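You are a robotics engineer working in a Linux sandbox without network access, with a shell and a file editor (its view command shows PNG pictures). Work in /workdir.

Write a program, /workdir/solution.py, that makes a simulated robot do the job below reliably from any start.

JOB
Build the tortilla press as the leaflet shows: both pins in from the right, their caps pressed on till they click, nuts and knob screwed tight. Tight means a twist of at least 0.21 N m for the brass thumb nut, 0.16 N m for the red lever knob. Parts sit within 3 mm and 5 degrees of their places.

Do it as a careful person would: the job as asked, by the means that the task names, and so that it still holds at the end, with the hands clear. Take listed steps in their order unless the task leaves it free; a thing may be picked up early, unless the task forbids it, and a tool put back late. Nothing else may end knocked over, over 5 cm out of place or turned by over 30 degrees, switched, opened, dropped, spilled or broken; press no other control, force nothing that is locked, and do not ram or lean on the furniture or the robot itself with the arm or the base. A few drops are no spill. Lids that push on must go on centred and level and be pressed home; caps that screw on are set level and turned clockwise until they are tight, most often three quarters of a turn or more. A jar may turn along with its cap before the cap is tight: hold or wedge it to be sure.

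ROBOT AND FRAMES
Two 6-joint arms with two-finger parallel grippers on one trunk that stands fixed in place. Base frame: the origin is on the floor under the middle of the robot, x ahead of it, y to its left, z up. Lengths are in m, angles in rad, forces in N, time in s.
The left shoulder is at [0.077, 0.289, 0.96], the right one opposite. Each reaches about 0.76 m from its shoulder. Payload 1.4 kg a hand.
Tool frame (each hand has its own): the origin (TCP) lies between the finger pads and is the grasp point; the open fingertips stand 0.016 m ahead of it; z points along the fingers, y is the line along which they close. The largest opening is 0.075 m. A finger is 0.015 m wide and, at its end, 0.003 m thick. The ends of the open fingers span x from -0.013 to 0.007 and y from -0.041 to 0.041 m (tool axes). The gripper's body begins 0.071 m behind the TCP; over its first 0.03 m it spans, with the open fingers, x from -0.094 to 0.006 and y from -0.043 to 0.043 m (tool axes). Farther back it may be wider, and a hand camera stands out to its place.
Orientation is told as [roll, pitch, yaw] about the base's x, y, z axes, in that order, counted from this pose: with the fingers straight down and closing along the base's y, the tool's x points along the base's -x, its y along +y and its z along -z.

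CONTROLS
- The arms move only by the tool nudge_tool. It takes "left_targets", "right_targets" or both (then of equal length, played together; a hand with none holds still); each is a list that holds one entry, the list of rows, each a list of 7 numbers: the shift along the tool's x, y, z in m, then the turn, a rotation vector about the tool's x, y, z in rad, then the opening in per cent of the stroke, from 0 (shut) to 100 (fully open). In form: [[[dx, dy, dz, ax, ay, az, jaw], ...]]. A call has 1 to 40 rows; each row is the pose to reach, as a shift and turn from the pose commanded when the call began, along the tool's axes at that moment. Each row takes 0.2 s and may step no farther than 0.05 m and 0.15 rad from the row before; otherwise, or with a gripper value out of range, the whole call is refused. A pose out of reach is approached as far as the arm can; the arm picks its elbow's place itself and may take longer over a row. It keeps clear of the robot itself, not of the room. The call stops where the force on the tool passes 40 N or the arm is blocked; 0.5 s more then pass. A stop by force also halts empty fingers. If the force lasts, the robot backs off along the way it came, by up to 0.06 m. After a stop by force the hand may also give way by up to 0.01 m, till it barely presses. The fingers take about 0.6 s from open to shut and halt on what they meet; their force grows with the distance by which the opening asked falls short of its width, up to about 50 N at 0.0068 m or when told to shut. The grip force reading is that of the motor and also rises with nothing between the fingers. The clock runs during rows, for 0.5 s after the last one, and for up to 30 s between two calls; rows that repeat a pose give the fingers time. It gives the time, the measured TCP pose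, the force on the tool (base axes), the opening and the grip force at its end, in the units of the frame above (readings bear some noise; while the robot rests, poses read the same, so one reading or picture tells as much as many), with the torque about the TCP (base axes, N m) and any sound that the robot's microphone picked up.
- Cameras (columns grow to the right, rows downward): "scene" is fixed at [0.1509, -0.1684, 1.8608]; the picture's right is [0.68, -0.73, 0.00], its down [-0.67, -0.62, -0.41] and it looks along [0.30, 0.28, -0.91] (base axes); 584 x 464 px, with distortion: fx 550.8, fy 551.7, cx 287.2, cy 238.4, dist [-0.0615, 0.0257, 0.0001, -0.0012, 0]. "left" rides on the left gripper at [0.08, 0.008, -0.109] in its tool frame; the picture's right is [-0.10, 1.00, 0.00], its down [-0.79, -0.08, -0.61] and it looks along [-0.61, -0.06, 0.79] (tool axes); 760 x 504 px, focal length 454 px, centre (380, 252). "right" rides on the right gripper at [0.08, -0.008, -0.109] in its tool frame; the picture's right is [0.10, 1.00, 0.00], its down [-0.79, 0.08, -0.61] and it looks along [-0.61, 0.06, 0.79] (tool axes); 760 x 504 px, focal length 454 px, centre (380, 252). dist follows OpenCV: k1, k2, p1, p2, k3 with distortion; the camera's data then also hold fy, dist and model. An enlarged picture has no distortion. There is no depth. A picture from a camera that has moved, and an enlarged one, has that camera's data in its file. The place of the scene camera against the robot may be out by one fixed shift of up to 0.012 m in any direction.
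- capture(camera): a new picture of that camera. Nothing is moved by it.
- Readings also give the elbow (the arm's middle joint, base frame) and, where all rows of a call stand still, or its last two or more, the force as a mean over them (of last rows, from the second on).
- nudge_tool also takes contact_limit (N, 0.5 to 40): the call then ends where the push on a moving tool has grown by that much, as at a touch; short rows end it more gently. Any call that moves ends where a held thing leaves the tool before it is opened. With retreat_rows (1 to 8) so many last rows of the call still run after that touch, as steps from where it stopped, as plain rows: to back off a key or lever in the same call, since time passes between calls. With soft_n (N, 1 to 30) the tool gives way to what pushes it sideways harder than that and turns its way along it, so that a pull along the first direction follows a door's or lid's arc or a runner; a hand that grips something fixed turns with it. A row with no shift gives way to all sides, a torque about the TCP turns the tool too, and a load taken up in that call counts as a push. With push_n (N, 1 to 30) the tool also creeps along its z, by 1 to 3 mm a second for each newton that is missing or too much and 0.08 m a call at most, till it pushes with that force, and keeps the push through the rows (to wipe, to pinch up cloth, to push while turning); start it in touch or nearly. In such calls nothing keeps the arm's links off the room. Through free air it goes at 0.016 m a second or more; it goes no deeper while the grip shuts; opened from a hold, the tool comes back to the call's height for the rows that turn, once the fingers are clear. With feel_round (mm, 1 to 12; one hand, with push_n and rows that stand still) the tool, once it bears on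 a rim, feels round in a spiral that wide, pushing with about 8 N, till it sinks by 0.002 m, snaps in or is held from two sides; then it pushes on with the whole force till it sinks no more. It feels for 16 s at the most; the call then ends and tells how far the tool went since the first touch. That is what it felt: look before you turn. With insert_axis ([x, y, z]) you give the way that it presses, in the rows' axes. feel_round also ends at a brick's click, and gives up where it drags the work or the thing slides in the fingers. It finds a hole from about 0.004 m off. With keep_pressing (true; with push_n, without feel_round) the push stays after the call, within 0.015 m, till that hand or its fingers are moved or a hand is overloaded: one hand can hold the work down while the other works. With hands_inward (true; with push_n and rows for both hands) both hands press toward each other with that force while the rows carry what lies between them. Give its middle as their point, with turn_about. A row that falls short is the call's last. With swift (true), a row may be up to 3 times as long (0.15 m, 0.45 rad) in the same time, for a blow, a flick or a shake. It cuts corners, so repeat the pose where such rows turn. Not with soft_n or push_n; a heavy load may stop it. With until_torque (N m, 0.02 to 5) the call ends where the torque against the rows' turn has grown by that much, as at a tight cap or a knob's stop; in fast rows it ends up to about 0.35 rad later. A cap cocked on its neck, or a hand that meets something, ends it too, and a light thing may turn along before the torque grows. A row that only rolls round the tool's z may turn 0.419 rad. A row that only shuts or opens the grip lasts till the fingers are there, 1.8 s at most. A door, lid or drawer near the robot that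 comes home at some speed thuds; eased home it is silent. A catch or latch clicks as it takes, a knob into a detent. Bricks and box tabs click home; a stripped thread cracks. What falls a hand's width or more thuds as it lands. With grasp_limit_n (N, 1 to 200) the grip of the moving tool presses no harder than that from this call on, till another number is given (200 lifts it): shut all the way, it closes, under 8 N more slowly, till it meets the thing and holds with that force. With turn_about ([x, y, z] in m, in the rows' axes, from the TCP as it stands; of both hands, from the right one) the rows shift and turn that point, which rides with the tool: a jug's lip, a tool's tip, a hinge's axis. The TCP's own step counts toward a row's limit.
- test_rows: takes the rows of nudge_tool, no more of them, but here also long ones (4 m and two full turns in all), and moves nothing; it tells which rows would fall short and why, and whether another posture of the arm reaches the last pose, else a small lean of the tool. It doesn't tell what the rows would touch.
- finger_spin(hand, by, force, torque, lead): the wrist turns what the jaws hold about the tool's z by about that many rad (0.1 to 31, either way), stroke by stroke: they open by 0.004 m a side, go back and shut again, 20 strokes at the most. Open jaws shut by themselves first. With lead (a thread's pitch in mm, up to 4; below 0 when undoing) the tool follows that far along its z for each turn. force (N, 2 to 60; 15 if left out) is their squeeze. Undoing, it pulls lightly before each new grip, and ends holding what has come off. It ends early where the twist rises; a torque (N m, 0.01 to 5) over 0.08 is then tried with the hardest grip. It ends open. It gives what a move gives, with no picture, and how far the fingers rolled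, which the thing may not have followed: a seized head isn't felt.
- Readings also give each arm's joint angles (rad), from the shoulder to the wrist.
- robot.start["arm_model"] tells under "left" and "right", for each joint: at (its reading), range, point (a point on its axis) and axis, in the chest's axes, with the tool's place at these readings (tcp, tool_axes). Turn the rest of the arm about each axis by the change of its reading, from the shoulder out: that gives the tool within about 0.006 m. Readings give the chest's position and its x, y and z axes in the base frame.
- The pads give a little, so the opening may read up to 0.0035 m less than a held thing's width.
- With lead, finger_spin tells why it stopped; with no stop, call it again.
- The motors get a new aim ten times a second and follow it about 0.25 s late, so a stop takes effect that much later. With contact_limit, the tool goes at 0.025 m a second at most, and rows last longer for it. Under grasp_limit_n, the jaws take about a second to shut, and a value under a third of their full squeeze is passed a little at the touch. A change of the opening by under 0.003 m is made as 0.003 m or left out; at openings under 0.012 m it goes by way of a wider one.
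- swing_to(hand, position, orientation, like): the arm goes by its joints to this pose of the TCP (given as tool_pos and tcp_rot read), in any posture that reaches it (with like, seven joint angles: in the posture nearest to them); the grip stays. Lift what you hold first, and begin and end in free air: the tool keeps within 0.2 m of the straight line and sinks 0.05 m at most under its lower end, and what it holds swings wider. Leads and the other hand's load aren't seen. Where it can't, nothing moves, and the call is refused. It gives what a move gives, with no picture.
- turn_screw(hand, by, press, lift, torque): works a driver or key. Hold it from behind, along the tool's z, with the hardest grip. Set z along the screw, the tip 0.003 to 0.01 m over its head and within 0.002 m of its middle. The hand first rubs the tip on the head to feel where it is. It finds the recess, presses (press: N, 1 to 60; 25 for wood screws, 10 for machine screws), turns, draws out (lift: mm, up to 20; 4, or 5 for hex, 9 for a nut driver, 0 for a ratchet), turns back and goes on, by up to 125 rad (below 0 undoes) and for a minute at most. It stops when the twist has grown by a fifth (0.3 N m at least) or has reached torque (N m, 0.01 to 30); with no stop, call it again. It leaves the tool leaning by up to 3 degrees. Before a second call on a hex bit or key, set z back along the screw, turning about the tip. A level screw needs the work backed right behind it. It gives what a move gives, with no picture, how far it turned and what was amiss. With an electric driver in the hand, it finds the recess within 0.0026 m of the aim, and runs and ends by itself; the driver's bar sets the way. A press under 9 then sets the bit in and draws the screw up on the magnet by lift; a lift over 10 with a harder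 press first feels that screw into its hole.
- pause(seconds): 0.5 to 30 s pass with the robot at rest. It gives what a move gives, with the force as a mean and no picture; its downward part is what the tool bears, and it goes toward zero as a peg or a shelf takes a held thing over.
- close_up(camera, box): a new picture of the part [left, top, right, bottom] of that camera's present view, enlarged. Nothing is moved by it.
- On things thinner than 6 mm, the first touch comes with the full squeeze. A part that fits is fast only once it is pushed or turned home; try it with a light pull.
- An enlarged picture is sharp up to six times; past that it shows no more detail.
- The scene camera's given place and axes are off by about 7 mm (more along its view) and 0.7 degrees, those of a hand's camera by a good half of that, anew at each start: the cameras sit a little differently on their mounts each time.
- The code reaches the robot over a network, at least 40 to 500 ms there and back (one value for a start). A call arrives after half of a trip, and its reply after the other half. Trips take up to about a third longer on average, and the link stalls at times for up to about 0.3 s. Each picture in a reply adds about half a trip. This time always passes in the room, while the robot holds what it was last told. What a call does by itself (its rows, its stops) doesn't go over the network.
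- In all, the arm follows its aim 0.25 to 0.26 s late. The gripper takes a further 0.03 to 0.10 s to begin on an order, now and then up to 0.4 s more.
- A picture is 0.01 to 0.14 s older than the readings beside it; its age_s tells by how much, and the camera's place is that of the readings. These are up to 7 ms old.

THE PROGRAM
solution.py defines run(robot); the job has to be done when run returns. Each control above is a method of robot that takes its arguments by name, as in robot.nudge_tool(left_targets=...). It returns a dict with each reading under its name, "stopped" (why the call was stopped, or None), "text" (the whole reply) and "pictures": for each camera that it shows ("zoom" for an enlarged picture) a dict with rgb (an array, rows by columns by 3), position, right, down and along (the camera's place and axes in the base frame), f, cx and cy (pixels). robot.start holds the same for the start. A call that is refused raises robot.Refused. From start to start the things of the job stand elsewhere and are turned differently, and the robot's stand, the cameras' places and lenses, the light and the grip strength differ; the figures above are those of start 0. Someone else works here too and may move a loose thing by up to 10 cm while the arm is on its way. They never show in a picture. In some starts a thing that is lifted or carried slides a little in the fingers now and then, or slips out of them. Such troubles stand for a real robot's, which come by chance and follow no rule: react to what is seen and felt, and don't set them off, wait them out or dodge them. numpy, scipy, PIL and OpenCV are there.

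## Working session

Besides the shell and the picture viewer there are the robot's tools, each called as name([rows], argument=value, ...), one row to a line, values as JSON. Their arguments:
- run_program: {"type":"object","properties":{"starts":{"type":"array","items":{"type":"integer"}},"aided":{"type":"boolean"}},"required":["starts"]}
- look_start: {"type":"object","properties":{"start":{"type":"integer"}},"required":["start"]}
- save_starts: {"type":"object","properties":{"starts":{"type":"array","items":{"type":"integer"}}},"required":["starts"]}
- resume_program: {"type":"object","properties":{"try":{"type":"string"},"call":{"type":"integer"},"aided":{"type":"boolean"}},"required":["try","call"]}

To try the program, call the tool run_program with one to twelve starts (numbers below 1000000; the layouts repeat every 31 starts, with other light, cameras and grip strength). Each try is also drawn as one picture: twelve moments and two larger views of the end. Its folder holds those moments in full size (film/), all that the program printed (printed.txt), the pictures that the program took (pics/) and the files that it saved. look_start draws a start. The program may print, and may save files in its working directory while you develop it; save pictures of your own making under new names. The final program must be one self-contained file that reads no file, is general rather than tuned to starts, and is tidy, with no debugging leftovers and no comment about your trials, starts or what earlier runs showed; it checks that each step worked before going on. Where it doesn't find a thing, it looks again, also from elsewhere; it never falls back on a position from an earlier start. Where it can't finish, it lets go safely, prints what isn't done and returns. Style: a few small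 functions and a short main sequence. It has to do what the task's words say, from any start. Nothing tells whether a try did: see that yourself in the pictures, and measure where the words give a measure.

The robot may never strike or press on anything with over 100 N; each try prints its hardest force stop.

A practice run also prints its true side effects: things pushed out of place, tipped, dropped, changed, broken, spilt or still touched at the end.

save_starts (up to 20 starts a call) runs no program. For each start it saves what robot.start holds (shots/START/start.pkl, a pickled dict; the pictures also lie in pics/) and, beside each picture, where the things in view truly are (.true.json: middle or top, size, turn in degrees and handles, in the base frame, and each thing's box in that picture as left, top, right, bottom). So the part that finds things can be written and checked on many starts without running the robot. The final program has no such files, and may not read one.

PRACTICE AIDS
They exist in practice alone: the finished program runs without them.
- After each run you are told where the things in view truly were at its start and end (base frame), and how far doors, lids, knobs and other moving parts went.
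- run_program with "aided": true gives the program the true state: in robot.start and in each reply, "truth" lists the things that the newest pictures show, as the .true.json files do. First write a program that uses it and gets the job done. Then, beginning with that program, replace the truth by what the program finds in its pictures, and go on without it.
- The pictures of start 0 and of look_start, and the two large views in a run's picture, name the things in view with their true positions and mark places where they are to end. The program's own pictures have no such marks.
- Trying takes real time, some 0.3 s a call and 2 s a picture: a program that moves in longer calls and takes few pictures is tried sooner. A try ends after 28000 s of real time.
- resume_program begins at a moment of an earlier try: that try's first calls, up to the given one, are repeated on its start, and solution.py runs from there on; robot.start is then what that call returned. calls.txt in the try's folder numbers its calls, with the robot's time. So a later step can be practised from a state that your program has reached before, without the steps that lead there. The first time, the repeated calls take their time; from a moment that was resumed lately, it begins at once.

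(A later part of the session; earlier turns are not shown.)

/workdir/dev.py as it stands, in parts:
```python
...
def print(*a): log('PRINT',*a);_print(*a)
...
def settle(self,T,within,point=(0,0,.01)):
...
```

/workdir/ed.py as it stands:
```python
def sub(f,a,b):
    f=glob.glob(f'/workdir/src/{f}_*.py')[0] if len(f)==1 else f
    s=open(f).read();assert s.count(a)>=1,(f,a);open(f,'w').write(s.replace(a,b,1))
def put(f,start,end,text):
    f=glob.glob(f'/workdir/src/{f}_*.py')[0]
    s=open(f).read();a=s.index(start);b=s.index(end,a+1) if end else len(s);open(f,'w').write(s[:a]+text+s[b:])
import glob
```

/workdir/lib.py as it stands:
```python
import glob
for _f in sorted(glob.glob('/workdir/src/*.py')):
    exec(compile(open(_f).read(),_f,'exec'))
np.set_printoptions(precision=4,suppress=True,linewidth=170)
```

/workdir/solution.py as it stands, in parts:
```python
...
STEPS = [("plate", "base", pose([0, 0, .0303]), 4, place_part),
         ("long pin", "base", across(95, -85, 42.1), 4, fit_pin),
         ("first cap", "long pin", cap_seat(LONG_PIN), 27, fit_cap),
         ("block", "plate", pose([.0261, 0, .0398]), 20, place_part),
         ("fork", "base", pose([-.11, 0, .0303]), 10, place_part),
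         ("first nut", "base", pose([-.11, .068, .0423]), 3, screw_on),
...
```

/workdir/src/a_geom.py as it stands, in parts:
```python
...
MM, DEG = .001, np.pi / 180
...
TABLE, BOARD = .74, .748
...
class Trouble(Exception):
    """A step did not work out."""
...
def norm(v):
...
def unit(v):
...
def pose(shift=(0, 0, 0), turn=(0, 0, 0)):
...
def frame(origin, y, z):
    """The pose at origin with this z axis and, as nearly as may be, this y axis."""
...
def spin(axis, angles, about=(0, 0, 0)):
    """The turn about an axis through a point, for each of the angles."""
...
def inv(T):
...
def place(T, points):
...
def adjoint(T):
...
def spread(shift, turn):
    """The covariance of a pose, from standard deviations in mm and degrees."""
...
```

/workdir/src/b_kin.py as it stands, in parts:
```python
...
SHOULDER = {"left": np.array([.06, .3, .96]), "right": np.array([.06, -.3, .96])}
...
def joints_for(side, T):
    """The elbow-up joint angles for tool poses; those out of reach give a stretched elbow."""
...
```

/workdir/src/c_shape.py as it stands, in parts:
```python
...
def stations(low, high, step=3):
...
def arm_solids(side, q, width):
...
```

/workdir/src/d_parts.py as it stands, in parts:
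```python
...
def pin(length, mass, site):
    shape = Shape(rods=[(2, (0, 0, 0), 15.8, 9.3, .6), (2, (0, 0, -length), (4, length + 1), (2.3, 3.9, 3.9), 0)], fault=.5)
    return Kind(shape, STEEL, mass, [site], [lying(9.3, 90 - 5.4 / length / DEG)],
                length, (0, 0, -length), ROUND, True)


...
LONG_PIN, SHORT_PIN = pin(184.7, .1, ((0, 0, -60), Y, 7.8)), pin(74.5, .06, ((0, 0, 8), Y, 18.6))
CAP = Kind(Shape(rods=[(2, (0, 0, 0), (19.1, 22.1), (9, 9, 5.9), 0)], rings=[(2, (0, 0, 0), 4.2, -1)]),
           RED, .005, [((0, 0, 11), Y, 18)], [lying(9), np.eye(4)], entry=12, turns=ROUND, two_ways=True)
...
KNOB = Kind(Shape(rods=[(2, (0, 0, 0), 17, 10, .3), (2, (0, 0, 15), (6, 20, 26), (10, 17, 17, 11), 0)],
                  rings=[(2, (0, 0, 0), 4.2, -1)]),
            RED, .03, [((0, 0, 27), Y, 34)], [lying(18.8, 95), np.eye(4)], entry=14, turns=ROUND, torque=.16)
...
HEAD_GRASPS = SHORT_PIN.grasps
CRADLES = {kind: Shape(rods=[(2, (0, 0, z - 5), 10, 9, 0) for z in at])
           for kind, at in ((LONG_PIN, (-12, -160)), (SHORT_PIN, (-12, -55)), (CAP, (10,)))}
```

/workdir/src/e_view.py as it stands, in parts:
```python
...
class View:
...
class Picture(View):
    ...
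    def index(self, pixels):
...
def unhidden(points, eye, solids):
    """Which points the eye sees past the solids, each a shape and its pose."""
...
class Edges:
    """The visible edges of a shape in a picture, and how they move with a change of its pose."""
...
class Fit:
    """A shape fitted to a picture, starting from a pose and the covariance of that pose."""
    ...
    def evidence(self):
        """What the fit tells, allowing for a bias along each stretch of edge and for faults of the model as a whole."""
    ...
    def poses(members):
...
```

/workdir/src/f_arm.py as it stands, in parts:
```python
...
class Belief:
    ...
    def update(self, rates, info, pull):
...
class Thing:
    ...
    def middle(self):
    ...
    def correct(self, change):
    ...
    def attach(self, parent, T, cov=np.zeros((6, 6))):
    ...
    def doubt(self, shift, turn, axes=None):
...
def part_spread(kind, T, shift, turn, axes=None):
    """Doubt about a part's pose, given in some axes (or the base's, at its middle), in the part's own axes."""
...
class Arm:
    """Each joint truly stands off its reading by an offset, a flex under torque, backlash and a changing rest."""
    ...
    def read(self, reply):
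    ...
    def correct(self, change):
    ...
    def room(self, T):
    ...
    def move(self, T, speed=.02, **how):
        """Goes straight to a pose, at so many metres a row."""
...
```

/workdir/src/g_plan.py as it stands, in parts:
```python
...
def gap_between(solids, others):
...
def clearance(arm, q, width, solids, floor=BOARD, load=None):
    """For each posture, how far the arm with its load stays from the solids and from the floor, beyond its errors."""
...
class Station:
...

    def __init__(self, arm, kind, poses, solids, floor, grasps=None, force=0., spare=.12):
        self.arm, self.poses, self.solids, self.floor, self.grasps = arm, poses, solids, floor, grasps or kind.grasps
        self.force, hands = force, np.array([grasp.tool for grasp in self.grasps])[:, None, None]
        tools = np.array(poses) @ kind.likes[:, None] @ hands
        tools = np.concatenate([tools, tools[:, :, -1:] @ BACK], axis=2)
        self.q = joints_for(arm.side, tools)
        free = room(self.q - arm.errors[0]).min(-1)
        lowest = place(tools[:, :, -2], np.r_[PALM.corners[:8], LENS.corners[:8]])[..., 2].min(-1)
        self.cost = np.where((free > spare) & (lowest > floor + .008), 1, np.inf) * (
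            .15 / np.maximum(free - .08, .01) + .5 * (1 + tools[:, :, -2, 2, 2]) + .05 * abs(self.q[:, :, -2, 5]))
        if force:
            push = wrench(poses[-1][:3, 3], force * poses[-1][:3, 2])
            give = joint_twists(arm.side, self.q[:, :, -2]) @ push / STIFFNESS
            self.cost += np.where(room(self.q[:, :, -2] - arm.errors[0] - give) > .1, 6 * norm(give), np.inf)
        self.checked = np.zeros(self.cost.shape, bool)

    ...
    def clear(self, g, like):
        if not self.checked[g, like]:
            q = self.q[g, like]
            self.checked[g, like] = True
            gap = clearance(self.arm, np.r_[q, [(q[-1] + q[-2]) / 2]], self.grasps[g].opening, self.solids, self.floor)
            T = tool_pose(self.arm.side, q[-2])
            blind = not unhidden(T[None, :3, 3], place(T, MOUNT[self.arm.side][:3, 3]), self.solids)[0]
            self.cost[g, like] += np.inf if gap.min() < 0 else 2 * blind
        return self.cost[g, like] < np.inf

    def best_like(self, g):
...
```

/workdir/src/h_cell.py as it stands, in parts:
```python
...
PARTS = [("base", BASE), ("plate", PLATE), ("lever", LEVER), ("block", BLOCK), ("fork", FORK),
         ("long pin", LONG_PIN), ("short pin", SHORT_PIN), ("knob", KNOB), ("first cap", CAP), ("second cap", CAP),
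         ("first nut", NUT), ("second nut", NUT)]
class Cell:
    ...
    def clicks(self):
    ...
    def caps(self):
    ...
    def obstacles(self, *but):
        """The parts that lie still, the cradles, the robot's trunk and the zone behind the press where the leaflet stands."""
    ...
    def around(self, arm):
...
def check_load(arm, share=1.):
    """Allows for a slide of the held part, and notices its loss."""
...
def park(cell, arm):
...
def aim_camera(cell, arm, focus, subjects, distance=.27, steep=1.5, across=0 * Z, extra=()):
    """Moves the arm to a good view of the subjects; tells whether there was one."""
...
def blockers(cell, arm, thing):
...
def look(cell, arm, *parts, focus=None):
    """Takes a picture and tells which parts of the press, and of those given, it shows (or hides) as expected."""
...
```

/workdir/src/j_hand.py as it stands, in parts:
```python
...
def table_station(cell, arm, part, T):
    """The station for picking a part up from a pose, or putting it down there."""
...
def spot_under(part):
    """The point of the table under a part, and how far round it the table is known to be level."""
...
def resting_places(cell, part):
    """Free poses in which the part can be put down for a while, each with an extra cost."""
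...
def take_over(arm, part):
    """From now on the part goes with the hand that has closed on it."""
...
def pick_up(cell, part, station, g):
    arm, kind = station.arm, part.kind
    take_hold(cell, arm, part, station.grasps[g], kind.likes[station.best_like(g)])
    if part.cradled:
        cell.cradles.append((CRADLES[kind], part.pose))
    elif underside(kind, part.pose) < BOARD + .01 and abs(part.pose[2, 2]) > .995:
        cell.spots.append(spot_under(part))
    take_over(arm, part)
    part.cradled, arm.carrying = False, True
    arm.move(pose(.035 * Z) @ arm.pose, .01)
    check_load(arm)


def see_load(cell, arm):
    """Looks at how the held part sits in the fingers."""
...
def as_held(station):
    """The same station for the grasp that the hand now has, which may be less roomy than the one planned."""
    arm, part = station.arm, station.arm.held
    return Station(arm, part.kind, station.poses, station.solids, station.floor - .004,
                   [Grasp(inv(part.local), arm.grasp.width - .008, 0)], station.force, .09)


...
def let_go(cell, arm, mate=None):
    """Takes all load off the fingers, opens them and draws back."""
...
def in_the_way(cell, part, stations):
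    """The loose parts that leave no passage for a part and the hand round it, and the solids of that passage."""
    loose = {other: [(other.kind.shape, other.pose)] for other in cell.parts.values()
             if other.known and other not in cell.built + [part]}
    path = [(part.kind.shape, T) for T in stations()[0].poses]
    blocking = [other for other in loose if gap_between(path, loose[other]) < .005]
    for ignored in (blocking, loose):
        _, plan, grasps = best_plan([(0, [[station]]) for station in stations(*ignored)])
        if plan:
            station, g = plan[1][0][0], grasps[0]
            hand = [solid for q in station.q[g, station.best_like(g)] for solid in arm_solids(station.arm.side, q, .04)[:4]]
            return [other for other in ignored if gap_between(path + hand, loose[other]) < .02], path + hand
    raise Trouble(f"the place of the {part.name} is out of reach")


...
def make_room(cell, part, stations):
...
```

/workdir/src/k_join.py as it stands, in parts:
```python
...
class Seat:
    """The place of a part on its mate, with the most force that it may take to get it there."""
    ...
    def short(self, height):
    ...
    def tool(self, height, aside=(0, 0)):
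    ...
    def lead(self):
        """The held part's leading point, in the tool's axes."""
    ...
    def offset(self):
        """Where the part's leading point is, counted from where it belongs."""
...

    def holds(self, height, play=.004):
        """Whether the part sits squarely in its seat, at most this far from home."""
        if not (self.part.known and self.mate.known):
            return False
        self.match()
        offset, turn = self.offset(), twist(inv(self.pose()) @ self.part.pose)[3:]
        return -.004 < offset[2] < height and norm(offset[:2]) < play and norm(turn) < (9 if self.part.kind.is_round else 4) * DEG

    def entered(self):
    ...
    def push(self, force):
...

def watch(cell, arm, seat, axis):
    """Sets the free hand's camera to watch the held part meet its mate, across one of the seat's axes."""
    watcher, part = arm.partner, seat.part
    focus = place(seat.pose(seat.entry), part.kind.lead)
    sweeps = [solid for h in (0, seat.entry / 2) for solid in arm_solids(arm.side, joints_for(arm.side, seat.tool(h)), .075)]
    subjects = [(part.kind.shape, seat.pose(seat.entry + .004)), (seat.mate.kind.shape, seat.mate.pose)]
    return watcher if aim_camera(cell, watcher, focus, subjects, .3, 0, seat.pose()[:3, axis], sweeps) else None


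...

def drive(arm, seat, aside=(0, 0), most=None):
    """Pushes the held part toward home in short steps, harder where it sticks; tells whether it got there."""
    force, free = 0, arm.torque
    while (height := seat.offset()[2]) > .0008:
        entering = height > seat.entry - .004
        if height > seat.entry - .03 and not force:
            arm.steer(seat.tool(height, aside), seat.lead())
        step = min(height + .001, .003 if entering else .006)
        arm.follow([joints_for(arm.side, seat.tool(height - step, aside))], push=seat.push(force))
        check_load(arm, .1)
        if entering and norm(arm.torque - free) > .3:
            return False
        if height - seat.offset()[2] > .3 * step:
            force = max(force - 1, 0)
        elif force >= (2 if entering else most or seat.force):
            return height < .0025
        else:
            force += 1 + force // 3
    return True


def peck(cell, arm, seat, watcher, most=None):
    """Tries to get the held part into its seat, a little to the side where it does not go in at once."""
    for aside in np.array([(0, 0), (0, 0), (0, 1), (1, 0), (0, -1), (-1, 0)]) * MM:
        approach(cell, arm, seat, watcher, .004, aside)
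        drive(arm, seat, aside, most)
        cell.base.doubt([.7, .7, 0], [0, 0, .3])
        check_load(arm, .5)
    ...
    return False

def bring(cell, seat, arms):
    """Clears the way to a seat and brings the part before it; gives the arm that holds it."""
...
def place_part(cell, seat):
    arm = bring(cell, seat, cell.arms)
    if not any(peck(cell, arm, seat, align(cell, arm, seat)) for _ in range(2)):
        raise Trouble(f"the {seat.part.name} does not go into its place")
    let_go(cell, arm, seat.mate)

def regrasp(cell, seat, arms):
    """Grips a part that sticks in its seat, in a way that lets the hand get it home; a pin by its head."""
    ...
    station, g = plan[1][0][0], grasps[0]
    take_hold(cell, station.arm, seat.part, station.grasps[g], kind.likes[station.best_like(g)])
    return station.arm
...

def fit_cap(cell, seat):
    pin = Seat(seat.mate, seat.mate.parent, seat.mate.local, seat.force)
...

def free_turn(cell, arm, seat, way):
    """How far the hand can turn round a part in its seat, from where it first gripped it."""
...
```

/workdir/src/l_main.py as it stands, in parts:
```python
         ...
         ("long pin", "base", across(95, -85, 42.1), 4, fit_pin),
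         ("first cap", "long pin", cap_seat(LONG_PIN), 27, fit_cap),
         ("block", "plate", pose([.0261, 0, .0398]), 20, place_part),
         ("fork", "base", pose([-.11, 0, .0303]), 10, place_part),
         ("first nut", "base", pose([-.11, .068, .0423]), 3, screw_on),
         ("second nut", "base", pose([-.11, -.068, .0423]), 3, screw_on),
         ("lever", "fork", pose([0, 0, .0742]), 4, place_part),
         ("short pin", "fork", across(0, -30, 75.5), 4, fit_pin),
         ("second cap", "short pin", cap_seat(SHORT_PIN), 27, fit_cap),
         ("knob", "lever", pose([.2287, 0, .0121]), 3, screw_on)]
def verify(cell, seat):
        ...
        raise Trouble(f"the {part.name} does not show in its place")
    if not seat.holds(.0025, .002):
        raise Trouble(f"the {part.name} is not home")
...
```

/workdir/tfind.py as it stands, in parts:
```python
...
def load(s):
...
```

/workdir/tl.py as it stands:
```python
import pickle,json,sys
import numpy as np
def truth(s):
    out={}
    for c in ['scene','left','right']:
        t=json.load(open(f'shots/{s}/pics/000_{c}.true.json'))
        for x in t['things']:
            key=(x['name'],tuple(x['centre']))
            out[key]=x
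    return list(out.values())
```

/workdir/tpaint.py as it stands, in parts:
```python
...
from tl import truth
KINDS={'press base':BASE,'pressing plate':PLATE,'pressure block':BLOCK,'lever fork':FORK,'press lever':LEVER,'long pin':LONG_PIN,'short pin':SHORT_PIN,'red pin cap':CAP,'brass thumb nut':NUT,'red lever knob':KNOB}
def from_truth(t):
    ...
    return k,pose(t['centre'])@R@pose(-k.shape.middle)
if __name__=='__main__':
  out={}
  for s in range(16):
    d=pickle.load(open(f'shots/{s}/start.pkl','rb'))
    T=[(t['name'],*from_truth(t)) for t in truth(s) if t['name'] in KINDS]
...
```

View /tmp/m.png

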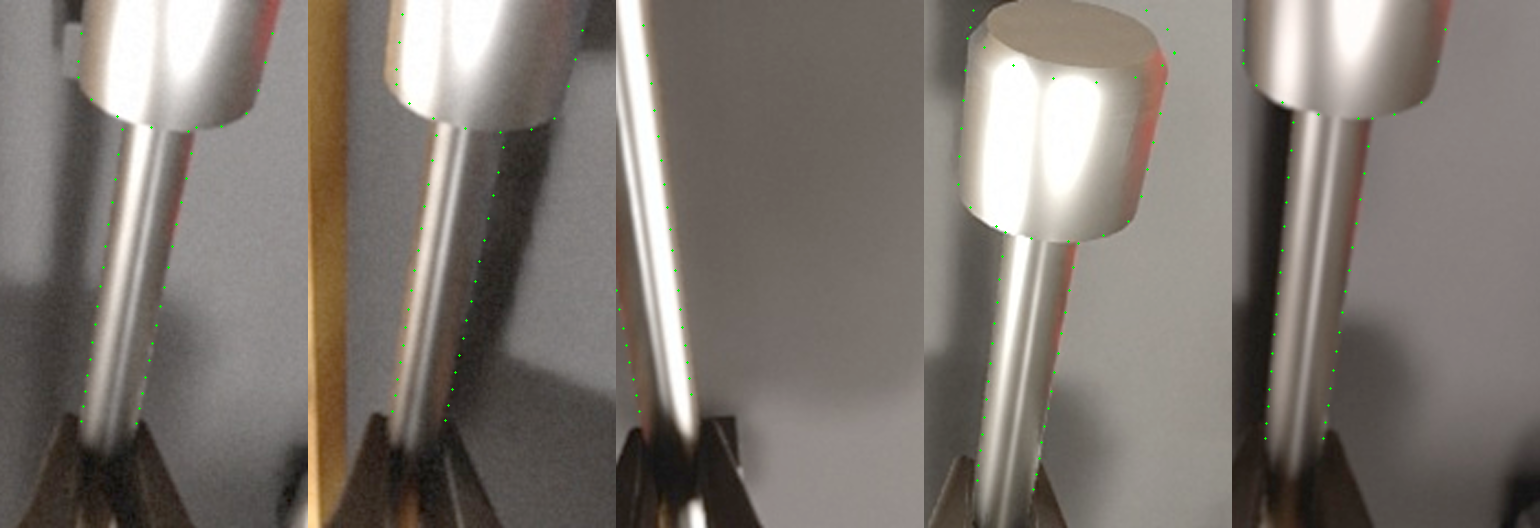

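```bash
cd /workdir; cat > /tmp/e.py <<'E'
import sys;sys.path.insert(0,'/workdir')
from ed import *
sub('d','fault=.5)','fault=.7)')
sub('k','''    def holds(self, height, play=.004):
''','''    def least_known(self):
        """The way across the seat in which the leading point's place is known the least, and its deviation."""
        axes = frame(place(self.part.pose, self.part.kind.lead), *self.pose()[:3, 1:3].T)
        rates = (adjoint(inv(axes)) @ (self.part.rates() - self.mate.rates()))[:2]
        variances, ways = np.linalg.eigh(rates @ self.part.belief.cov @ rates.T)
        return axes[:3, :2] @ ways[:, 1], np.sqrt(variances[1])

    def holds(self, height, play=.004):
''')
put('k','def watch(','def drive(','''def watch(cell, arm, seat):
    """Looks with the free hand's camera at the held part and its mate, from where that tells the most."""
    watcher, part = arm.partner, seat.part
    focus = place(seat.pose(seat.entry), part.kind.lead)
    sweeps = [solid for h in (0, seat.entry / 2) for solid in arm_solids(arm.side, joints_for(arm.side, seat.tool(h)), .075)]
    subjects = [(part.kind.shape, part.pose), (seat.mate.kind.shape, seat.mate.pose)]
    if watcher.grasp or not aim_camera(cell, watcher, focus, subjects, .3, 0, 1.5 * seat.least_known()[0], sweeps):
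        return []
    return look(cell, watcher, part, focus=place(part.pose, part.kind.lead))


def approach(cell, arm, seat, gap, aside=(0, 0)):
    T = seat.tool(seat.entry + gap, aside)
    if clearance(arm, joints_for(arm.side, T), arm.width, cell.obstacles()).min() < -.004:
        raise Trouble(f"the {seat.part.name} sits badly in the fingers")
    arm.settle(T, MM, seat.lead())


def align(cell, arm, seat, views):
    """Lines the held part up with its seat, as seen from its own hand and from so many other sides or more."""
    seen = see_load(cell, arm)
    for count in range(views + 2):
        if count >= views and seat.least_known()[1] < .0007:
            break
        seen += watch(cell, arm, seat)
        if seat.part in seen and set(seen) & set(cell.built):
            approach(cell, arm, seat, .007)
    if seat.part not in seen or not (set(seen) & set(cell.built) or arm.partner.grasp):
        raise Trouble(f"the {seat.part.name} and the press do not show as expected")


''')
put('k','def peck(','def bring(','''def peck(cell, arm, seat, most=None):
    """Tries to get the held part into its seat, a little to the side where it does not go in at once."""
    for count, aside in enumerate(np.r_[np.zeros((2, 2)), place(spin(Z, np.arange(8) * 2.4), .0015 * X)[:, :2]]):
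        align(cell, arm, seat, 1 if count else 2)
        approach(cell, arm, seat, .004, aside)
        drive(arm, seat, aside, most)
        cell.base.doubt([.7, .7, 0], [0, 0, .3])
        check_load(arm, .5)
        see_load(cell, arm)
        if seat.offset()[2] < .002 or seat.offset()[2] < seat.entry - .004 and drive(arm, seat, aside, most):
            return
        arm.move(seat.tool(seat.entry + .007), .008)
        check_load(arm, .5)
    raise Trouble(f"the {seat.part.name} does not go into its place")


''')
sub('k','''    if not any(peck(cell, arm, seat, align(cell, arm, seat)) for _ in range(2)):
        raise Trouble(f"the {seat.part.name} does not go into its place")
''','''    peck(cell, arm, seat)
''')
put('k','def fit_cap(','def free_turn(','''def press_cap(cell, seat, pin):
    arm = cell.arms[int(cell.base.pose[1, 1] < 0)]
    if seat.entered():
        take_over(regrasp(cell, seat, [arm]), seat.part)
    else:
        make_room(cell, pin.part, pin.stations(cell, [arm.partner], 0, HEAD_GRASPS))
        align(cell, bring(cell, seat, [arm]), seat, 2)
    regrasp(cell, pin, [arm.partner])
    if not seat.entered():
        peck(cell, arm, seat.short(.003), 4)
    press_together(cell, arm, seat)
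    let_go(cell, arm, seat.mate)
    for force in (2, 4):
        arm.partner.follow([arm.partner.joints], push=pin.push(force))
    let_go(cell, arm.partner)


def fit_cap(cell, seat):
    """The click tells that the cap is fast; the pin is left pushed home."""
    if cell.clicks() == cell.caps():
        press_cap(cell, seat, Seat(seat.mate, seat.mate.parent, seat.mate.local, seat.force))
    if cell.clicks() == cell.caps():
        raise Trouble(f"the {seat.part.name} has not clicked")
    seat.part.attach(seat.mate, seat.pose(), spread(.3, .5))
    seat.mate.doubt([0, 0, 2], 0, seat.mate.pose)


''')
sub('l','seat.holds(.0025, .002)','seat.holds(.0025, .004 if part.kind.is_round else .002)')
sub('j','''             if other.known and other not in cell.built + [part]}''','''             if other.known and not other.parent and other not in (cell.base, part)}''')
sub('j','''    arm.move(pose(.035 * Z) @ arm.pose, .01)
    check_load(arm)
''','''    start = arm.pose
    arm.move(pose(.012 * Z) @ start, .006)
    if arm.pose[2, 3] < start[2, 3] + .004:
        let_go(cell, arm)
        raise Trouble(f"the {part.name} is stuck")
    arm.move(pose(.035 * Z) @ start, .01)
    check_load(arm)
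''')
sub('g','force=0., spare=.12):','force=0., slack=0.):')
sub('g','self.force, hands = force, ','self.force, self.slack, hands = force, slack, ')
sub('g','(free > spare)','(free > .12 - 8 * slack)')
sub('g','lowest > floor + .008','lowest > floor + .008 - slack')
sub('g','np.inf if gap.min() < 0 else 2 * blind','np.inf if gap.min() < -self.slack else 2 * blind + np.exp(-max(gap[:, 0].min(), 0) / .002)')
sub('j','station.solids, station.floor - .004,','station.solids, station.floor,')
sub('j','station.force, .09)','station.force, .004)')
E
python /tmp/e.py; cat > sim.py <<'E'
"""sim.py layouts... : dry run of the whole job with an ideal robot (no physics, no pictures). layout+100*k = perturbed."""
from tpaint import *
import sys,time,traceback,lib
G=vars(lib)
NAMES={'press base':['base'],'pressing plate':['plate'],'pressure block':['block'],'lever fork':['fork'],'press lever':['lever'],'long pin':['long pin'],'short pin':['short pin'],'red pin cap':['first cap','second cap'],'brass thumb nut':['first nut','second nut'],'red lever knob':['knob']}
class Fake: pass
class S: out=[];t=0;cell=None;verbose=False;hits=set()
def note(x):
    S.out.append(x)
    if S.verbose: print(x,flush=True)
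def follow(self,path,jaw=None,push=np.zeros(6),rest=1):
    path=np.array(path);cell=S.cell;S.t+=.2*(len(path)+rest)+.7
    if room(path-self.errors[0]).min()<.07: note(f'!reach {room(path-self.errors[0]).min():.2f}');raise Trouble('stopped')
    if jaw is not None: self.jaw=jaw;self.width=jaw if jaw else self.grasp.width-.001
    if len(path)>1:
        solids=[s for s in cell.around(self)]
        if self.grasp and not self.held: solids=[s for s in solids if not any(s[0] is p.kind.shape and p.known and norm(p.middle-self.pose[:3,3])<p.kind.shape.radius+.02 and p.kind.is_round for p in cell.parts.values())]
        gap=clearance(self,path[::2],self.width,solids)[:,0].min()
        if gap<-.005: note(f'!hit{gap*1e3:.0f}:'+sys._getframe(1).f_code.co_name+'<'+sys._getframe(2).f_code.co_name)
    self.errors[1:]=0;self.q=path[-1]-self.errors[0];self.correct(np.zeros(24));self.push=push
Arm.follow=follow;Arm.anchor=lambda self:None;Arm.picture=lambda self,focus=None,reach=0:View(self.camera.pose)
class F: pass
def track(cell,arm,picture,thing,shape=None):
    fit=Fit.__new__(Fit);e=fit.edges=Edges(picture,thing.kind.shape,thing.pose,blockers(cell,arm,thing))
    fit.hidden=len(e.at)<20;fit.good=not fit.hidden
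    if fit.good:
        rates=adjoint(inv(thing.pose))@(thing.rates()-arm.camera.rates());rates[5]*=not thing.kind.is_round
        fit.trust=.75*min(.25,40/len(e.at))/(.4**2+(e.scale*.2*MM)**2);fit.found=np.zeros(len(e.at))
        cell.belief.update(rates,*fit.evidence())
    return fit
def tilt(arm): return f"{np.degrees(np.arccos(min(1,-arm.pose[2,2]))):.0f}"
def wrap_fn(name,after):
    f=G[name]
    def g(*a,**k):
        r=f(*a,**k);after(r,*a);return r
    G[name]=g
def put_down(cell,station):
    arm,part=station.arm,station.arm.held
    T=station.poses[-1]@G['carry'](cell,station);arm.move(T@inv(part.local));note(f'>{tilt(arm)}@'+','.join(f'{x*1e3:.0f}' for x in place(inv(cell.base.pose),part.middle)));G['let_go'](cell,arm)
def press_together(cell,arm,seat): arm.move(seat.tool(0));arm.clicks+=1;note(f'brace{tilt(arm.partner)}')
_stroke=G['stroke']
def stroke(arm,seat,angle,turn):
    _stroke(arm,seat,angle,turn);return .6*(seat.offset()[2]<1e-5)
def survey(cell):
    for arm in cell.arms[::-1]: park(cell,arm)
    cell.floor=BOARD
def hunt(cell,part,near): raise Trouble('lost '+part.name)
G.update(track=track,recheck=lambda *a:False,way_round=lambda *a:2,put_down=put_down,press_together=press_together,stroke=stroke,survey=survey,hunt=hunt,print=lambda *a:note('\n   !!'+' '.join(a)))
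wrap_fn('take_hold',lambda r,cell,arm,part,*a:note(f'{part.name[0]}{part.name[-3:]}:{arm.side[0].upper()}{tilt(arm)}'))
wrap_fn('align',lambda r,cell,arm,seat,*a:note(f'={tilt(arm)}~{seat.least_known()[1]*1e3:.1f}'))
wrap_fn('aim_camera',lambda r,*a:r or note('noview'))
wrap_fn('verify',lambda r,*a:note('|'))
_go=G['go_back']
def go_back(arm,part,angle,first):
    if not S.out[-1].startswith('sw'): note(f'sw{first-angle:.1f}')
    _go(arm,part,angle,first)
G['go_back']=go_back
def make(n):
    s=n%100;rng=np.random.default_rng(n)
    r=Fake();r.start=pickle.load(open(f'shots/{s}/start.pkl','rb'));cell=Cell(r);left={k:list(v) for k,v in NAMES.items()}
    big=n>=100
    for arm in cell.arms: arm.errors[0]+=rng.normal(size=6)*Arm.DOUBTS[0]*big;arm.correct(np.zeros(24))
    shift=pose(rng.normal(size=3)*[.012,.015,0]*big)
    for t in truth(s):
        if left.get(t['name']):
            k,P=from_truth(t);part=cell.parts[left[t['name']].pop(0)]
            if big: P=shift@(spin(Z,rng.normal()*.06,t['centre']) if k not in CRADLES else np.eye(4))@P
            if k is KNOB and big: P=spin(Z,rng.uniform(0,6.3),place(P,k.shape.middle))@P
            part.attach(None,P,part_spread(k,P,5,3))
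    cell.origin=np.r_[cell.base.middle[:2],TABLE]
    return cell
def play(n):
    S.cell=cell=make(n);S.out=[];S.t=0;t0=time.process_time();G['Cell']=lambda robot:cell
    missing=[p.name for p in cell.parts.values() if not p.known]
    if missing: note(f'MISSING {missing}')
    try: G['run'](None)
    except Exception: note(traceback.format_exc()[-700:])
    return f'{n} {"OK" if len(cell.built)==12 else "FAIL"} cpu{time.process_time()-t0:.0f} t{S.t:.0f} '+' '.join(S.out)
if __name__=='__main__':
    S.verbose='-v' in sys.argv
    for n in [int(a) for a in sys.argv[1:] if a.isdigit()]: print(play(n),flush=True)
E
export OMP_NUM_THREADS=1; (python sim.py 4 > /tmp/o1 2>&1 &  python sim.py 5 > /tmp/o2 2>&1; wait); cat /tmp/o1 /tmp/o2
```

```text
4 OK cpu119 t1723 pate:L15 =15~0.5 | lpin:R15 =33~1.0 lpin:R52 | fcap:L30 =33~0.4 lpin:R52 =33~0.4 brace52 | bock:L15 =15~0.2 | fork:R30 =30~0.2 | fnut:L30 =30~0.3 fnut:L15 sw1.5 | snut:R30 =30~0.4 snut:R45 sw2.1 | lver:L30 =30~0.4 | spin:R45 =45~0.5 | scap:R0 >15@-140,-161,17 scap:L15 =15~0.3 spin:R75 =15~0.3 brace75 | knob:R20 =75~0.3 knob:L45 sw2.2 |
5 OK cpu129 t1741 pate:L15 =15~0.4 | fork:L45 >45@-45,-1,117 lpin:R30 =41~1.4 lpin:L21 | fcap:L30 =30~0.4 lpin:R52 =30~0.4 brace52 | bock:L0 =0~0.3 | fork:L15 =15~0.2 | fnut:L15 =15~0.4 fnut:L30 sw2.1 | snut:R30 =30~0.4 snut:L15 sw2.4 | lver:L30 =30~0.4 | spin:L0 =15~0.7 | scap:L30 =30~0.3 spin:R76 =30~0.3 brace76 | knob:L5 >5@-110,214,25 knob:L35 =60~0.3 knob:L45 sw2.9 |
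```

```bash
cd /workdir; export OMP_NUM_THREADS=1; cat > sims.sh <<'E'
#!/bin/bash
# sims.sh OUT layouts... : dry runs on two cores
cd /workdir; export OMP_NUM_THREADS=1; out=$1; shift; rm -f $out
printf '%s\n' "$@" | xargs -P ${P:-2} -n 1 nice python sim.py >> $out 2>&1
E
chmod +x sims.sh; (./sims.sh /tmp/s1 0 1 2 3 6 7 8 9 10 11 12 13 14 15 &) ; cat > /tmp/a.py <<'E'
import sys;sys.path.insert(0,'/workdir')
from sim import *
del G['STEPS'][2:]
_w=G['watch']
def watch(cell,arm,seat):
    w,d=seat.least_known();r=_w(cell,arm,seat);cam=arm.partner.camera.pose;B=inv(cell.base.pose)
    if seat.part.kind is LONG_PIN:
        tip=place(seat.part.pose,seat.part.kind.lead)
        print('way',(B[:3,:3]@w).round(2),f'{d*1e3:.2f}->{seat.least_known()[1]*1e3:.2f}','toward',(B[:3,:3]@unit(tip-cam[:3,3])).round(2),f'{norm(tip-cam[:3,3]):.2f}',[p.name for p in r], 'tip seen',unhidden(np.array([place(seat.part.pose,seat.part.kind.lead+[0,0,z]) for z in(0,.01,.02,.04)]),cam[:3,3],blockers(cell,arm.partner,seat.part)))
    return r
G['watch']=watch
for n in(4,5,3): print(play(n))
E
python /tmp/a.py
```

```text
way [-0.44 -0.    0.9 ] 6.60->3.48 toward [ 0.06 -0.96 -0.28] 0.33 ['base', 'plate', 'long pin'] tip seen [False False False  True]
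way [-0.31 -0.    0.95] 3.48->2.08 toward [ 0.   -0.93 -0.36] 0.30 ['base', 'plate', 'long pin'] tip seen [False False False  True]
way [-0.2   0.    0.98] 2.08->1.04 toward [ 0.35 -0.87 -0.34] 0.30 ['base', 'plate', 'long pin'] tip seen [False False False  True]
way [-0.37 -0.    0.93] 1.04->0.99 toward [ 0.06 -0.91 -0.4 ] 0.30 ['base', 'plate', 'long pin'] tip seen [False False False  True]
4 FAIL cpu19 t215 pate:L15 =15~0.5 | lpin:R15 =33~1.0 lpin:R52 |
way [-0.41  0.    0.91] 5.11->1.50 toward [-0.06 -0.91 -0.41] 0.35 ['base', 'plate', 'long pin'] tip seen [False  True  True  True]
way [-0.04  0.    1.  ] 1.50->1.49 toward [ 0.02 -0.96 -0.27] 0.32 ['base', 'plate', 'long pin'] tip seen [False False False  True]
way [-0.06  0.    1.  ] 1.49->1.48 toward [ 0.01 -0.95 -0.31] 0.30 ['base', 'plate', 'long pin'] tip seen [False False False  True]
way [-0.05  0.    1.  ] 1.48->1.44 toward [-0.02 -0.95 -0.31] 0.34 ['base', 'plate', 'long pin'] tip seen [False False False  True]
5 FAIL cpu22 t252 pate:L15 =15~0.4 | fork:L45 >45@-45,-1,117 lpin:R30 =41~1.4 lpin:L21 |
way [-0.44 -0.    0.9 ] 6.54->2.70 toward [ 0.29 -0.91 -0.3 ] 0.37 ['base', 'plate', 'long pin'] tip seen [False False  True  True]
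way [-0.61 -0.    0.8 ] 2.70->1.25 toward [ 0.04 -0.9  -0.43] 0.40 ['base', 'plate', 'long pin'] tip seen [False False  True  True]
way [-0.45 -0.    0.89] 1.25->1.17 toward [ 0.09 -0.93 -0.37] 0.39 ['base', 'plate', 'long pin'] tip seen [False False False  True]
way [-0.4  -0.    0.92] 1.17->0.97 toward [-0.   -0.91 -0.41] 0.33 ['base', 'plate', 'long pin'] tip seen [False False  True  True]
3 FAIL cpu18 t253 pate:L15 =15~0.3 | fork:R30 >30@-45,-1,117 lpin:R15 =33~1.0 lpin:R47 |
```

```bash
cd /workdir; sleep 420; cat /tmp/s1
```

```text
0 FAIL cpu30 t367 pate:L30 >30@14,245,34 pate:L30 =30~0.3 | 
   !!long pin: no grasp brings the fork to its place 
   !!long pin: no grasp brings the fork to its place 
   !!long pin: no grasp brings the fork to its place 
   !!long pin: no grasp brings the fork to its place 
   !!long pin: no grasp brings the fork to its place 
   !!long pin: no grasp brings the fork to its place 
   !!Stopped: the long pin could not be fitted. Not done: long pin, first cap, block, fork, first nut, second nut, lever, short pin, second cap, knob
2 FAIL cpu36 t341 pate:L45 =45~0.4 | fork:R60 >60@-45,-1,117 lpin:R30 =52~0.9 lpin:R52 noview noview noview noview 
   !!long pin: the long pin does not show in its place noview noview noview noview 
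   !!long pin: the long pin does not show in its place noview noview noview noview 
   !!long pin: the long pin does not show in its place noview noview noview noview 
   !!long pin: the long pin does not show in its place noview noview noview noview 
   !!long pin: the long pin does not show in its place noview noview noview noview 
   !!long pin: the long pin does not show in its place 
   !!Stopped: the long pin could not be fitted. Not done: long pin, first cap, block, fork, first nut, second nut, lever, short pin, second cap, knob
1 OK cpu158 t1948 pate:L0 >0@1,-236,34 pate:L0 =0~0.3 | lpin:R0 >2@63,39,59 lpin:L2 =15~0.5 lpin:L15 | fcap:R0 >0@40,53,61 fcap:R15 =15~0.3 lpin:L45 =15~0.3 brace45 | bock:L15 =15~0.2 | fork:R45 >45@-13,53,99 fork:L30 =30~0.2 | 
   !!first nut: no free way for the right arm fnut:R45 =45~0.5 fnut:R45 sw1.6 | snut:L30 =30~0.4 snut:L45 sw1.6 | lver:L15 >15@40,-242,27 lver:L15 =15~0.3 | spin:L30 >34@17,-243,15 spin:L4 =60~0.7 | scap:R30 =64~0.4 spin:L61 =64~0.3 brace61 | knob:R35 =60~0.3 knob:L15 sw3.8 |
6 FAIL cpu27 t333 pate:L30 =30~0.5 | 
   !!long pin: no grasp brings the fork to its place 
   !!long pin: no grasp brings the fork to its place 
   !!long pin: no grasp brings the fork to its place 
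   !!long pin: no grasp brings the fork to its place 
   !!long pin: no grasp brings the fork to its place 
   !!long pin: no grasp brings the fork to its place 
   !!Stopped: the long pin could not be fitted. Not done: long pin, first cap, block, fork, first nut, second nut, lever, short pin, second cap, knob
7 FAIL cpu0 t18 !reach 0.06 
   !!Stopped: stopped. Not done: plate, long pin, first cap, block, fork, first nut, second nut, lever, short pin, second cap, knob !reach 0.06
8 FAIL cpu0 t14 !reach 0.05 
   !!Stopped: stopped. Not done: plate, long pin, first cap, block, fork, first nut, second nut, lever, short pin, second cap, knob !reach 0.05
3 OK cpu154 t1841 pate:L15 =15~0.4 | fork:R30 >30@-45,-1,117 lpin:R15 =33~1.4 lpin:R47 | fcap:R30 >30@40,-51,61 fcap:L15 =21~0.7 lpin:R47 =21~0.7 brace47 | bock:L30 =30~0.3 | fork:L30 =30~0.2 | fnut:L30 =30~0.3 fnut:L15 sw1.4 | snut:R30 =30~1.3 snut:R45 sw2.6 | lver:L30 =30~0.4 | spin:R45 =47~0.5 | scap:R0 >15@-136,-162,17 scap:L15 =15~0.3 spin:R75 =15~0.3 brace75 | knob:R10 >10@-114,-325,24 knob:R35 =60~0.3 knob:L45 sw1.8 |
9 FAIL cpu64 t526 pate:L30 =30~0.4 | fork:L60 >60@-44,0,117 lpin:R30 =52~0.9 lpin:R60 | 
   !!first cap: no grasp brings the first cap to its place 
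   !!first cap: no grasp brings the first cap to its place 
   !!first cap: no grasp brings the first cap to its place 
   !!first cap: no grasp brings the first cap to its place 
   !!first cap: no grasp brings the first cap to its place 
   !!first cap: no grasp brings the first cap to its place 
   !!Stopped: the first cap could not be fitted. Not done: first cap, block, fork, first nut, second nut, lever, short pin, second cap, knob
10 OK cpu126 t1748 pate:L0 =0~0.4 | fork:L30 >30@-46,-0,117 lpin:R30 =41~0.7 lpin:L21 | fcap:L30 =30~0.4 lpin:R52 =30~0.4 brace52 | bock:L0 =0~0.3 | fork:L15 =15~0.2 | fnut:L15 =15~0.4 fnut:L30 sw2.0 | snut:R30 =30~0.4 snut:L15 sw2.5 | lver:L0 >0@-18,373,27 lver:L15 =15~0.4 | spin:L0 =15~0.7 | scap:L30 =30~0.3 spin:R76 =30~0.3 brace76 | knob:R20 =75~0.3 knob:L45 sw2.8 |
11 OK cpu120 t1867 pate:L30 =30~0.4 | fork:L45 >45@-46,-0,117 lpin:R30 =52~1.2 lpin:R60 | fcap:L30 =33~0.4 lpin:R60 =33~0.4 brace60 | fork:L30 >30@6,183,55 bock:L15 =15~0.2 | fork:L15 =15~0.2 | fnut:R0 >15@-171,-181,12 fnut:L45 =45~0.3 fnut:L15 sw1.6 | snut:R30 =30~0.5 snut:R45 sw2.2 | lver:L30 =30~0.4 | spin:R45 =47~0.5 | scap:R30 >33@-133,-253,17 scap:L15 =15~0.3 spin:R75 =15~0.3 brace75 | knob:R25 =75~0.3 knob:L45 sw2.1 |
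13 FAIL cpu60 t504 pate:L30 =30~0.4 | fork:R60 >60@-45,-1,117 lpin:R30 =52~1.3 lpin:R52 | 
   !!first cap: no grasp brings the first cap to its place 
   !!first cap: no grasp brings the first cap to its place 
   !!first cap: no grasp brings the first cap to its place 
   !!first cap: no grasp brings the first cap to its place 
   !!first cap: no grasp brings the first cap to its place 
   !!first cap: no grasp brings the first cap to its place 
   !!Stopped: the first cap could not be fitted. Not done: first cap, block, fork, first nut, second nut, lever, short pin, second cap, knob
14 FAIL cpu0 t19 !reach 0.05 
   !!Stopped: stopped. Not done: plate, long pin, first cap, block, fork, first nut, second nut, lever, short pin, second cap, knob !reach 0.05
```

```bash
cd /workdir; tail -n +57 /tmp/s1 | cut -c1-400; cat > /tmp/a.py <<'E'
import sys;sys.path.insert(0,'/workdir')
from sim import *
for n in range(16):
    cell=make(n);B=cell.base.pose;h=lambda T:np.degrees(np.arctan2(T[1,0],T[0,0]))
    f=cell.parts['fork'];out=f"{n} base {B[:2,3].round(2)} {h(B):.0f} fork {f.pose[:2,3].round(2) if f.known else None} {h(f.pose) if f.known else 0:.0f} room {[round(room(a.q),2) for a in cell.arms]}"
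    for name,p in cell.parts.items():
        if name=='base': continue
        if not p.known: out+=f' {name}?';continue
        c=[]
        for arm in cell.arms:
            st=table_station(cell,arm,p,p.pose);c.append(sum(st.best_like(g) is not None for g in range(0,len(st.grasps))))
        out+=f' {name[0]+name[-3:]}:{c[0]}/{c[1]}'
    print(out,flush=True)
print({k:len(v.grasps) for k,v in PARTS})
E
OMP_NUM_THREADS=1 python /tmp/a.py
```

```text
   !!long pin: the long pin does not show in its place noview noview noview noview 
   !!long pin: the long pin does not show in its place 
   !!Stopped: the long pin could not be fitted. Not done: long pin, first cap, block, fork, first nut, second nut, lever, short pin, second cap, knob
0 base [0.54 0.13] -1 fork [ 0.65 -0.13] -2 room [np.float64(0.22), np.float64(0.26)] pate:1/0 lver:26/0 bock:52/0 fork:0/10 lpin:0/8 spin:0/10 knob:1/32 fcap:0/5 scap:0/6 fnut:15/15 snut:15/15
1 base [0.45 0.06] 179 fork [ 0.56 -0.17] 0 room [np.float64(0.09), np.float64(0.26)] pate:23/0 lver:36/0 bock:28/0 fork:0/83 lpin:0/13 spin:3/14 knob:5/36 fcap:0/7 scap:0/8 fnut:15/12 snut:12/13
2 base [0.57 0.03] -1 fork [ 0.68 -0.2 ] -15 room [np.float64(0.27), np.float64(0.26)] pate:6/0 lver:27/0 bock:42/4 fork:0/10 lpin:0/10 spin:0/13 knob:0/36 fcap:0/7 scap:0/7 fnut:9/13 snut:2/15
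3 base [0.47 0.06] -7 fork [ 0.56 -0.17] 0 room [np.float64(0.21), np.float64(0.27)] pate:23/0 lver:27/0 bock:20/0 fork:0/83 lpin:0/13 spin:3/16 knob:0/11 fcap:0/7 scap:0/8 fnut:12/12 snut:6/15
4 base [0.46 0.12] -4 fork [ 0.59 -0.12] 0 room [np.float64(0.26), np.float64(0.07)] pate:22/0 lver:33/0 bock:40/0 fork:0/16 lpin:2/11 spin:4/12 knob:13/15 fcap:1/5 scap:0/6 fnut:12/15 snut:15/12
5 base [0.43 0.22] 4 fork [ 0.56 -0.02] 0 room [np.float64(0.24), np.float64(0.27)] pate:21/0 lver:30/0 bock:30/0 fork:11/50 lpin:3/7 spin:6/7 knob:12/11 fcap:1/4 scap:1/5 fnut:15/12 snut:14/15
6 base [0.54 0.17] -1 fork [ 0.66 -0.07] 0 room [np.float64(0.24), np.float64(0.26)] pate:4/0 lver:18/0 bock:48/0 fork:0/10 lpin:0/6 spin:3/10 knob:12/15 fcap:0/3 scap:0/5 fnut:15/15 snut:15/13
7 base [0.57 0.13] 0 fork [ 0.67 -0.1 ] 18 room [np.float64(0.08), np.float64(0.06)] pate:22/0 lver:21/0 bock:46/0 fork:0/10 lpin:0/8 spin:0/12 knob:0/14 fcap:0/5 scap:0/4 fnut:10/8 snut:15/15
8 base [0.51 0.18] -175 fork [ 0.6  -0.07] 0 room [np.float64(0.05), np.float64(0.27)] pate:13/0 lver:27/0 bock:48/0 fork:5/10 lpin:2/9 spin:4/10 knob:5/15 fcap:1/6 scap:0/4 fnut:15/15 snut:15/15
9 base [0.52 0.16] 0 fork [ 0.59 -0.06] -174 room [np.float64(0.22), np.float64(0.13)] pate:13/0 lver:27/0 bock:44/0 fork:5/15 lpin:0/11 spin:4/13 knob:18/17 fcap:0/6 scap:0/6 fnut:15/15 snut:15/15
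10 base [0.43 0.2 ] 3 fork [ 0.5  -0.02] -21 room [np.float64(0.16), np.float64(0.2)] pate:24/0 lver:36/0 bock:24/0 fork:15/50 lpin:3/10 spin:5/8 knob:7/33 fcap:1/6 scap:1/7 fnut:10/9 snut:13/14
11 base [0.5  0.19] 1 fork [ 0.57 -0.01] 12 room [np.float64(0.23), np.float64(0.28)] pate:13/0 lver:21/0 bock:46/0 fork:20/11 lpin:1/8 spin:4/10 knob:11/14 fcap:1/6 scap:0/4 fnut:9/9 snut:15/15
12 base [0.41 0.04] 0 fork [ 0.5  -0.22] 0 room [np.float64(0.22), np.float64(0.25)] pate:23/0 lver:35/0 bock:22/0 fork:0/127 lpin:0/14 spin:2/17 knob:0/16 fcap:0/6 scap:0/8 fnut:9/12 snut:11/15
13 base [0.51 0.15] -3 fork [ 0.6  -0.12] 3 room [np.float64(0.09), np.float64(0.18)] pate:15/0 lver:30/0 bock:48/0 fork:0/15 lpin:0/12 spin:4/11 knob:2/37 fcap:0/6 scap:0/8 fnut:15/15 snut:15/15
14 base [0.42 0.13] 2 fork [ 0.51 -0.12] 0 room [np.float64(0.05), np.float64(0.24)] pate:23/0 lver:39/0 bock:8/0 fork:20/114 lpin:3/12 spin:4/14 knob:6/8 fcap:1/7 scap:1/6 fnut:11/15 snut:15/12
15 base [0.5  0.02] 2 fork [ 0.63 -0.22] -89 room [np.float64(0.2), np.float64(0.25)] pate:13/0 lver:35/0 bock:40/0 fork:0/23 lpin:0/15 spin:0/17 knob:0/17 fcap:0/6 scap:0/7 fnut:15/15 snut:3/15
{'base': 0, 'plate': 48, 'lever': 187, 'block': 180, 'fork': 270, 'long pin': 68, 'short pin': 88, 'knob': 86, 'first cap': 86, 'second cap': 86, 'first nut': 88, 'second nut': 88}
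```

```bash
cd /workdir; cat >> sim.py <<'E'
def upto(n,k):
    """cell with the first k steps taken as done"""
    S.cell=cell=make(n);cell.floor=BOARD;S.out=[]
    for arm in cell.arms: follow(arm,[np.array([.7*np.sign(SHOULDER[arm.side][1]),-.1,0,-.3,0,0])])
    for name,mate,local,force,join in STEPS[:k]:
        p=cell.parts[name]
        if not p.cradled: cell.spots.append(spot_under(p))
        else: cell.cradles.append((CRADLES[p.kind],p.pose))
        p.cradled=False;p.attach(cell.parts[mate],cell.parts[mate].pose@local,spread(.5,.3));cell.built.append(p);cell.arms[0].clicks+=p.kind is CAP
    name,mate,local,force,join=STEPS[k]
    return cell,Seat(cell.parts[name],cell.parts[mate],local,force)
E
python - <<'E'
s=open('/workdir/sim.py').read()
a=s.index("if __name__=='__main__':");b=s.index('def upto')
s=s[:a]+s[b:]+s[a:b]
s=s.replace("if room(path-self.errors[0]).min()<.07:","if room(path-self.errors[0]).min()<min(.07,room(self.q)-.01):")
open('/workdir/sim.py','w').write(s)
E
cat > /tmp/a.py <<'E'
import sys;sys.path.insert(0,'/workdir')
from sim import *
for n in (0,6,7):
    cell,seat=upto(n,1);seat=seat.short(.085)
    stations=seat.stations(cell,cell.arms,seat.entry+.02)
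    blocking,passage=in_the_way(cell,seat.part,stations);fork=blocking[0];print(n,[b.name for b in blocking])
    arm=cell.arms[1];st=table_station(cell,arm,fork,fork.pose);ok=[g for g in range(len(st.grasps)) if st.best_like(g) is not None]
    print([(g,st.grasps[g].width,(st.grasps[g].tool[:3,2]).round(2).tolist()) for g in ok[::3]])
    B=inv(cell.base.pose)
    for cost,T in resting_places(cell,fork):
        L=B@T
        if L[2,3]<.03: continue
        e=table_station(cell,arm,fork,T)
        print((L[:3,3]*1e3).round(),round(np.degrees(np.arctan2(L[1,0],L[0,0]))),f'gap {gap_between(passage,[(fork.kind.shape,T)]):.3f}',room(e.q[ok,0]).min(-1).max().round(2),sum(e.best_like(g) is not None for g in ok))
E
OMP_NUM_THREADS=1 python /tmp/a.py
```

```text
0 ['fork']
[(0, 0.06, [0.87, 0.0, -0.5]), (3, 0.06, [0.87, 0.0, -0.5]), (11, 0.06, [0.71, 0.0, -0.71]), (14, 0.06, [0.71, 0.0, -0.71])]
[-11. -53.  52.] 90 gap 0.011 0.5 5
[-13. -51.  52.] -90 gap 0.013 -0.64 0
[-11.  51.  52.] 90 gap 0.024 -0.25 0
[-13.  53.  52.] -90 gap 0.025 -0.66 0
[-46.  -1.  70.] 0 gap 0.010 0.49 5
[-45.  -1.  70.] 30 gap 0.010 0.96 10
[-44.   0.  70.] 150 gap 0.041 -0.45 0
[-44.   1.  70.] -180 gap 0.010 -0.68 0
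[-45.   1.  70.] -150 gap 0.010 -0.92 0
[-46.  -0.  70.] -30 gap 0.042 -0.25 0
6 ['fork']
[(0, 0.06, [0.87, 0.0, -0.5]), (3, 0.06, [0.87, 0.0, -0.5]), (11, 0.06, [0.71, 0.0, -0.71]), (14, 0.06, [0.71, 0.0, -0.71])]
[-11. -53.  52.] 90 gap 0.011 0.36 5
[-13. -51.  52.] -90 gap 0.013 -0.65 0
[-11.  51.  52.] 90 gap 0.024 -0.25 0
[-13.  53.  52.] -90 gap 0.025 -0.66 0
[-46.  -1.  70.] 0 gap 0.010 -0.03 0
[-45.  -1.  70.] 30 gap 0.010 0.76 5
[-44.   0.  70.] 150 gap 0.041 -0.4 0
[-44.   1.  70.] -180 gap 0.010 -0.66 0
[-45.   1.  70.] -150 gap 0.010 -0.89 0
[-46.  -0.  70.] -30 gap 0.042 -0.25 0
7 ['fork']
[(0, 0.06, [0.87, 0.0, -0.5]), (3, 0.06, [0.87, 0.0, -0.5]), (11, 0.06, [0.71, 0.0, -0.71]), (14, 0.06, [0.71, 0.0, -0.71])]
[-11. -53.  52.] 90 gap 0.011 0.16 4
[-13. -51.  52.] -90 gap 0.013 -0.62 0
[-11.  51.  52.] 90 gap 0.024 -0.25 0
[-13.  53.  52.] -90 gap 0.025 -0.64 0
[-46.  -1.  70.] 0 gap 0.010 0.43 5
[-45.  -1.  70.] 30 gap 0.010 0.88 10
[-44.   0.  70.] 150 gap 0.041 -0.47 0
[-44.   1.  70.] 180 gap 0.010 -0.69 0
[-45.   1.  70.] -150 gap 0.010 -0.95 0
[-46.  -0.  70.] -30 gap 0.042 -0.25 0
```

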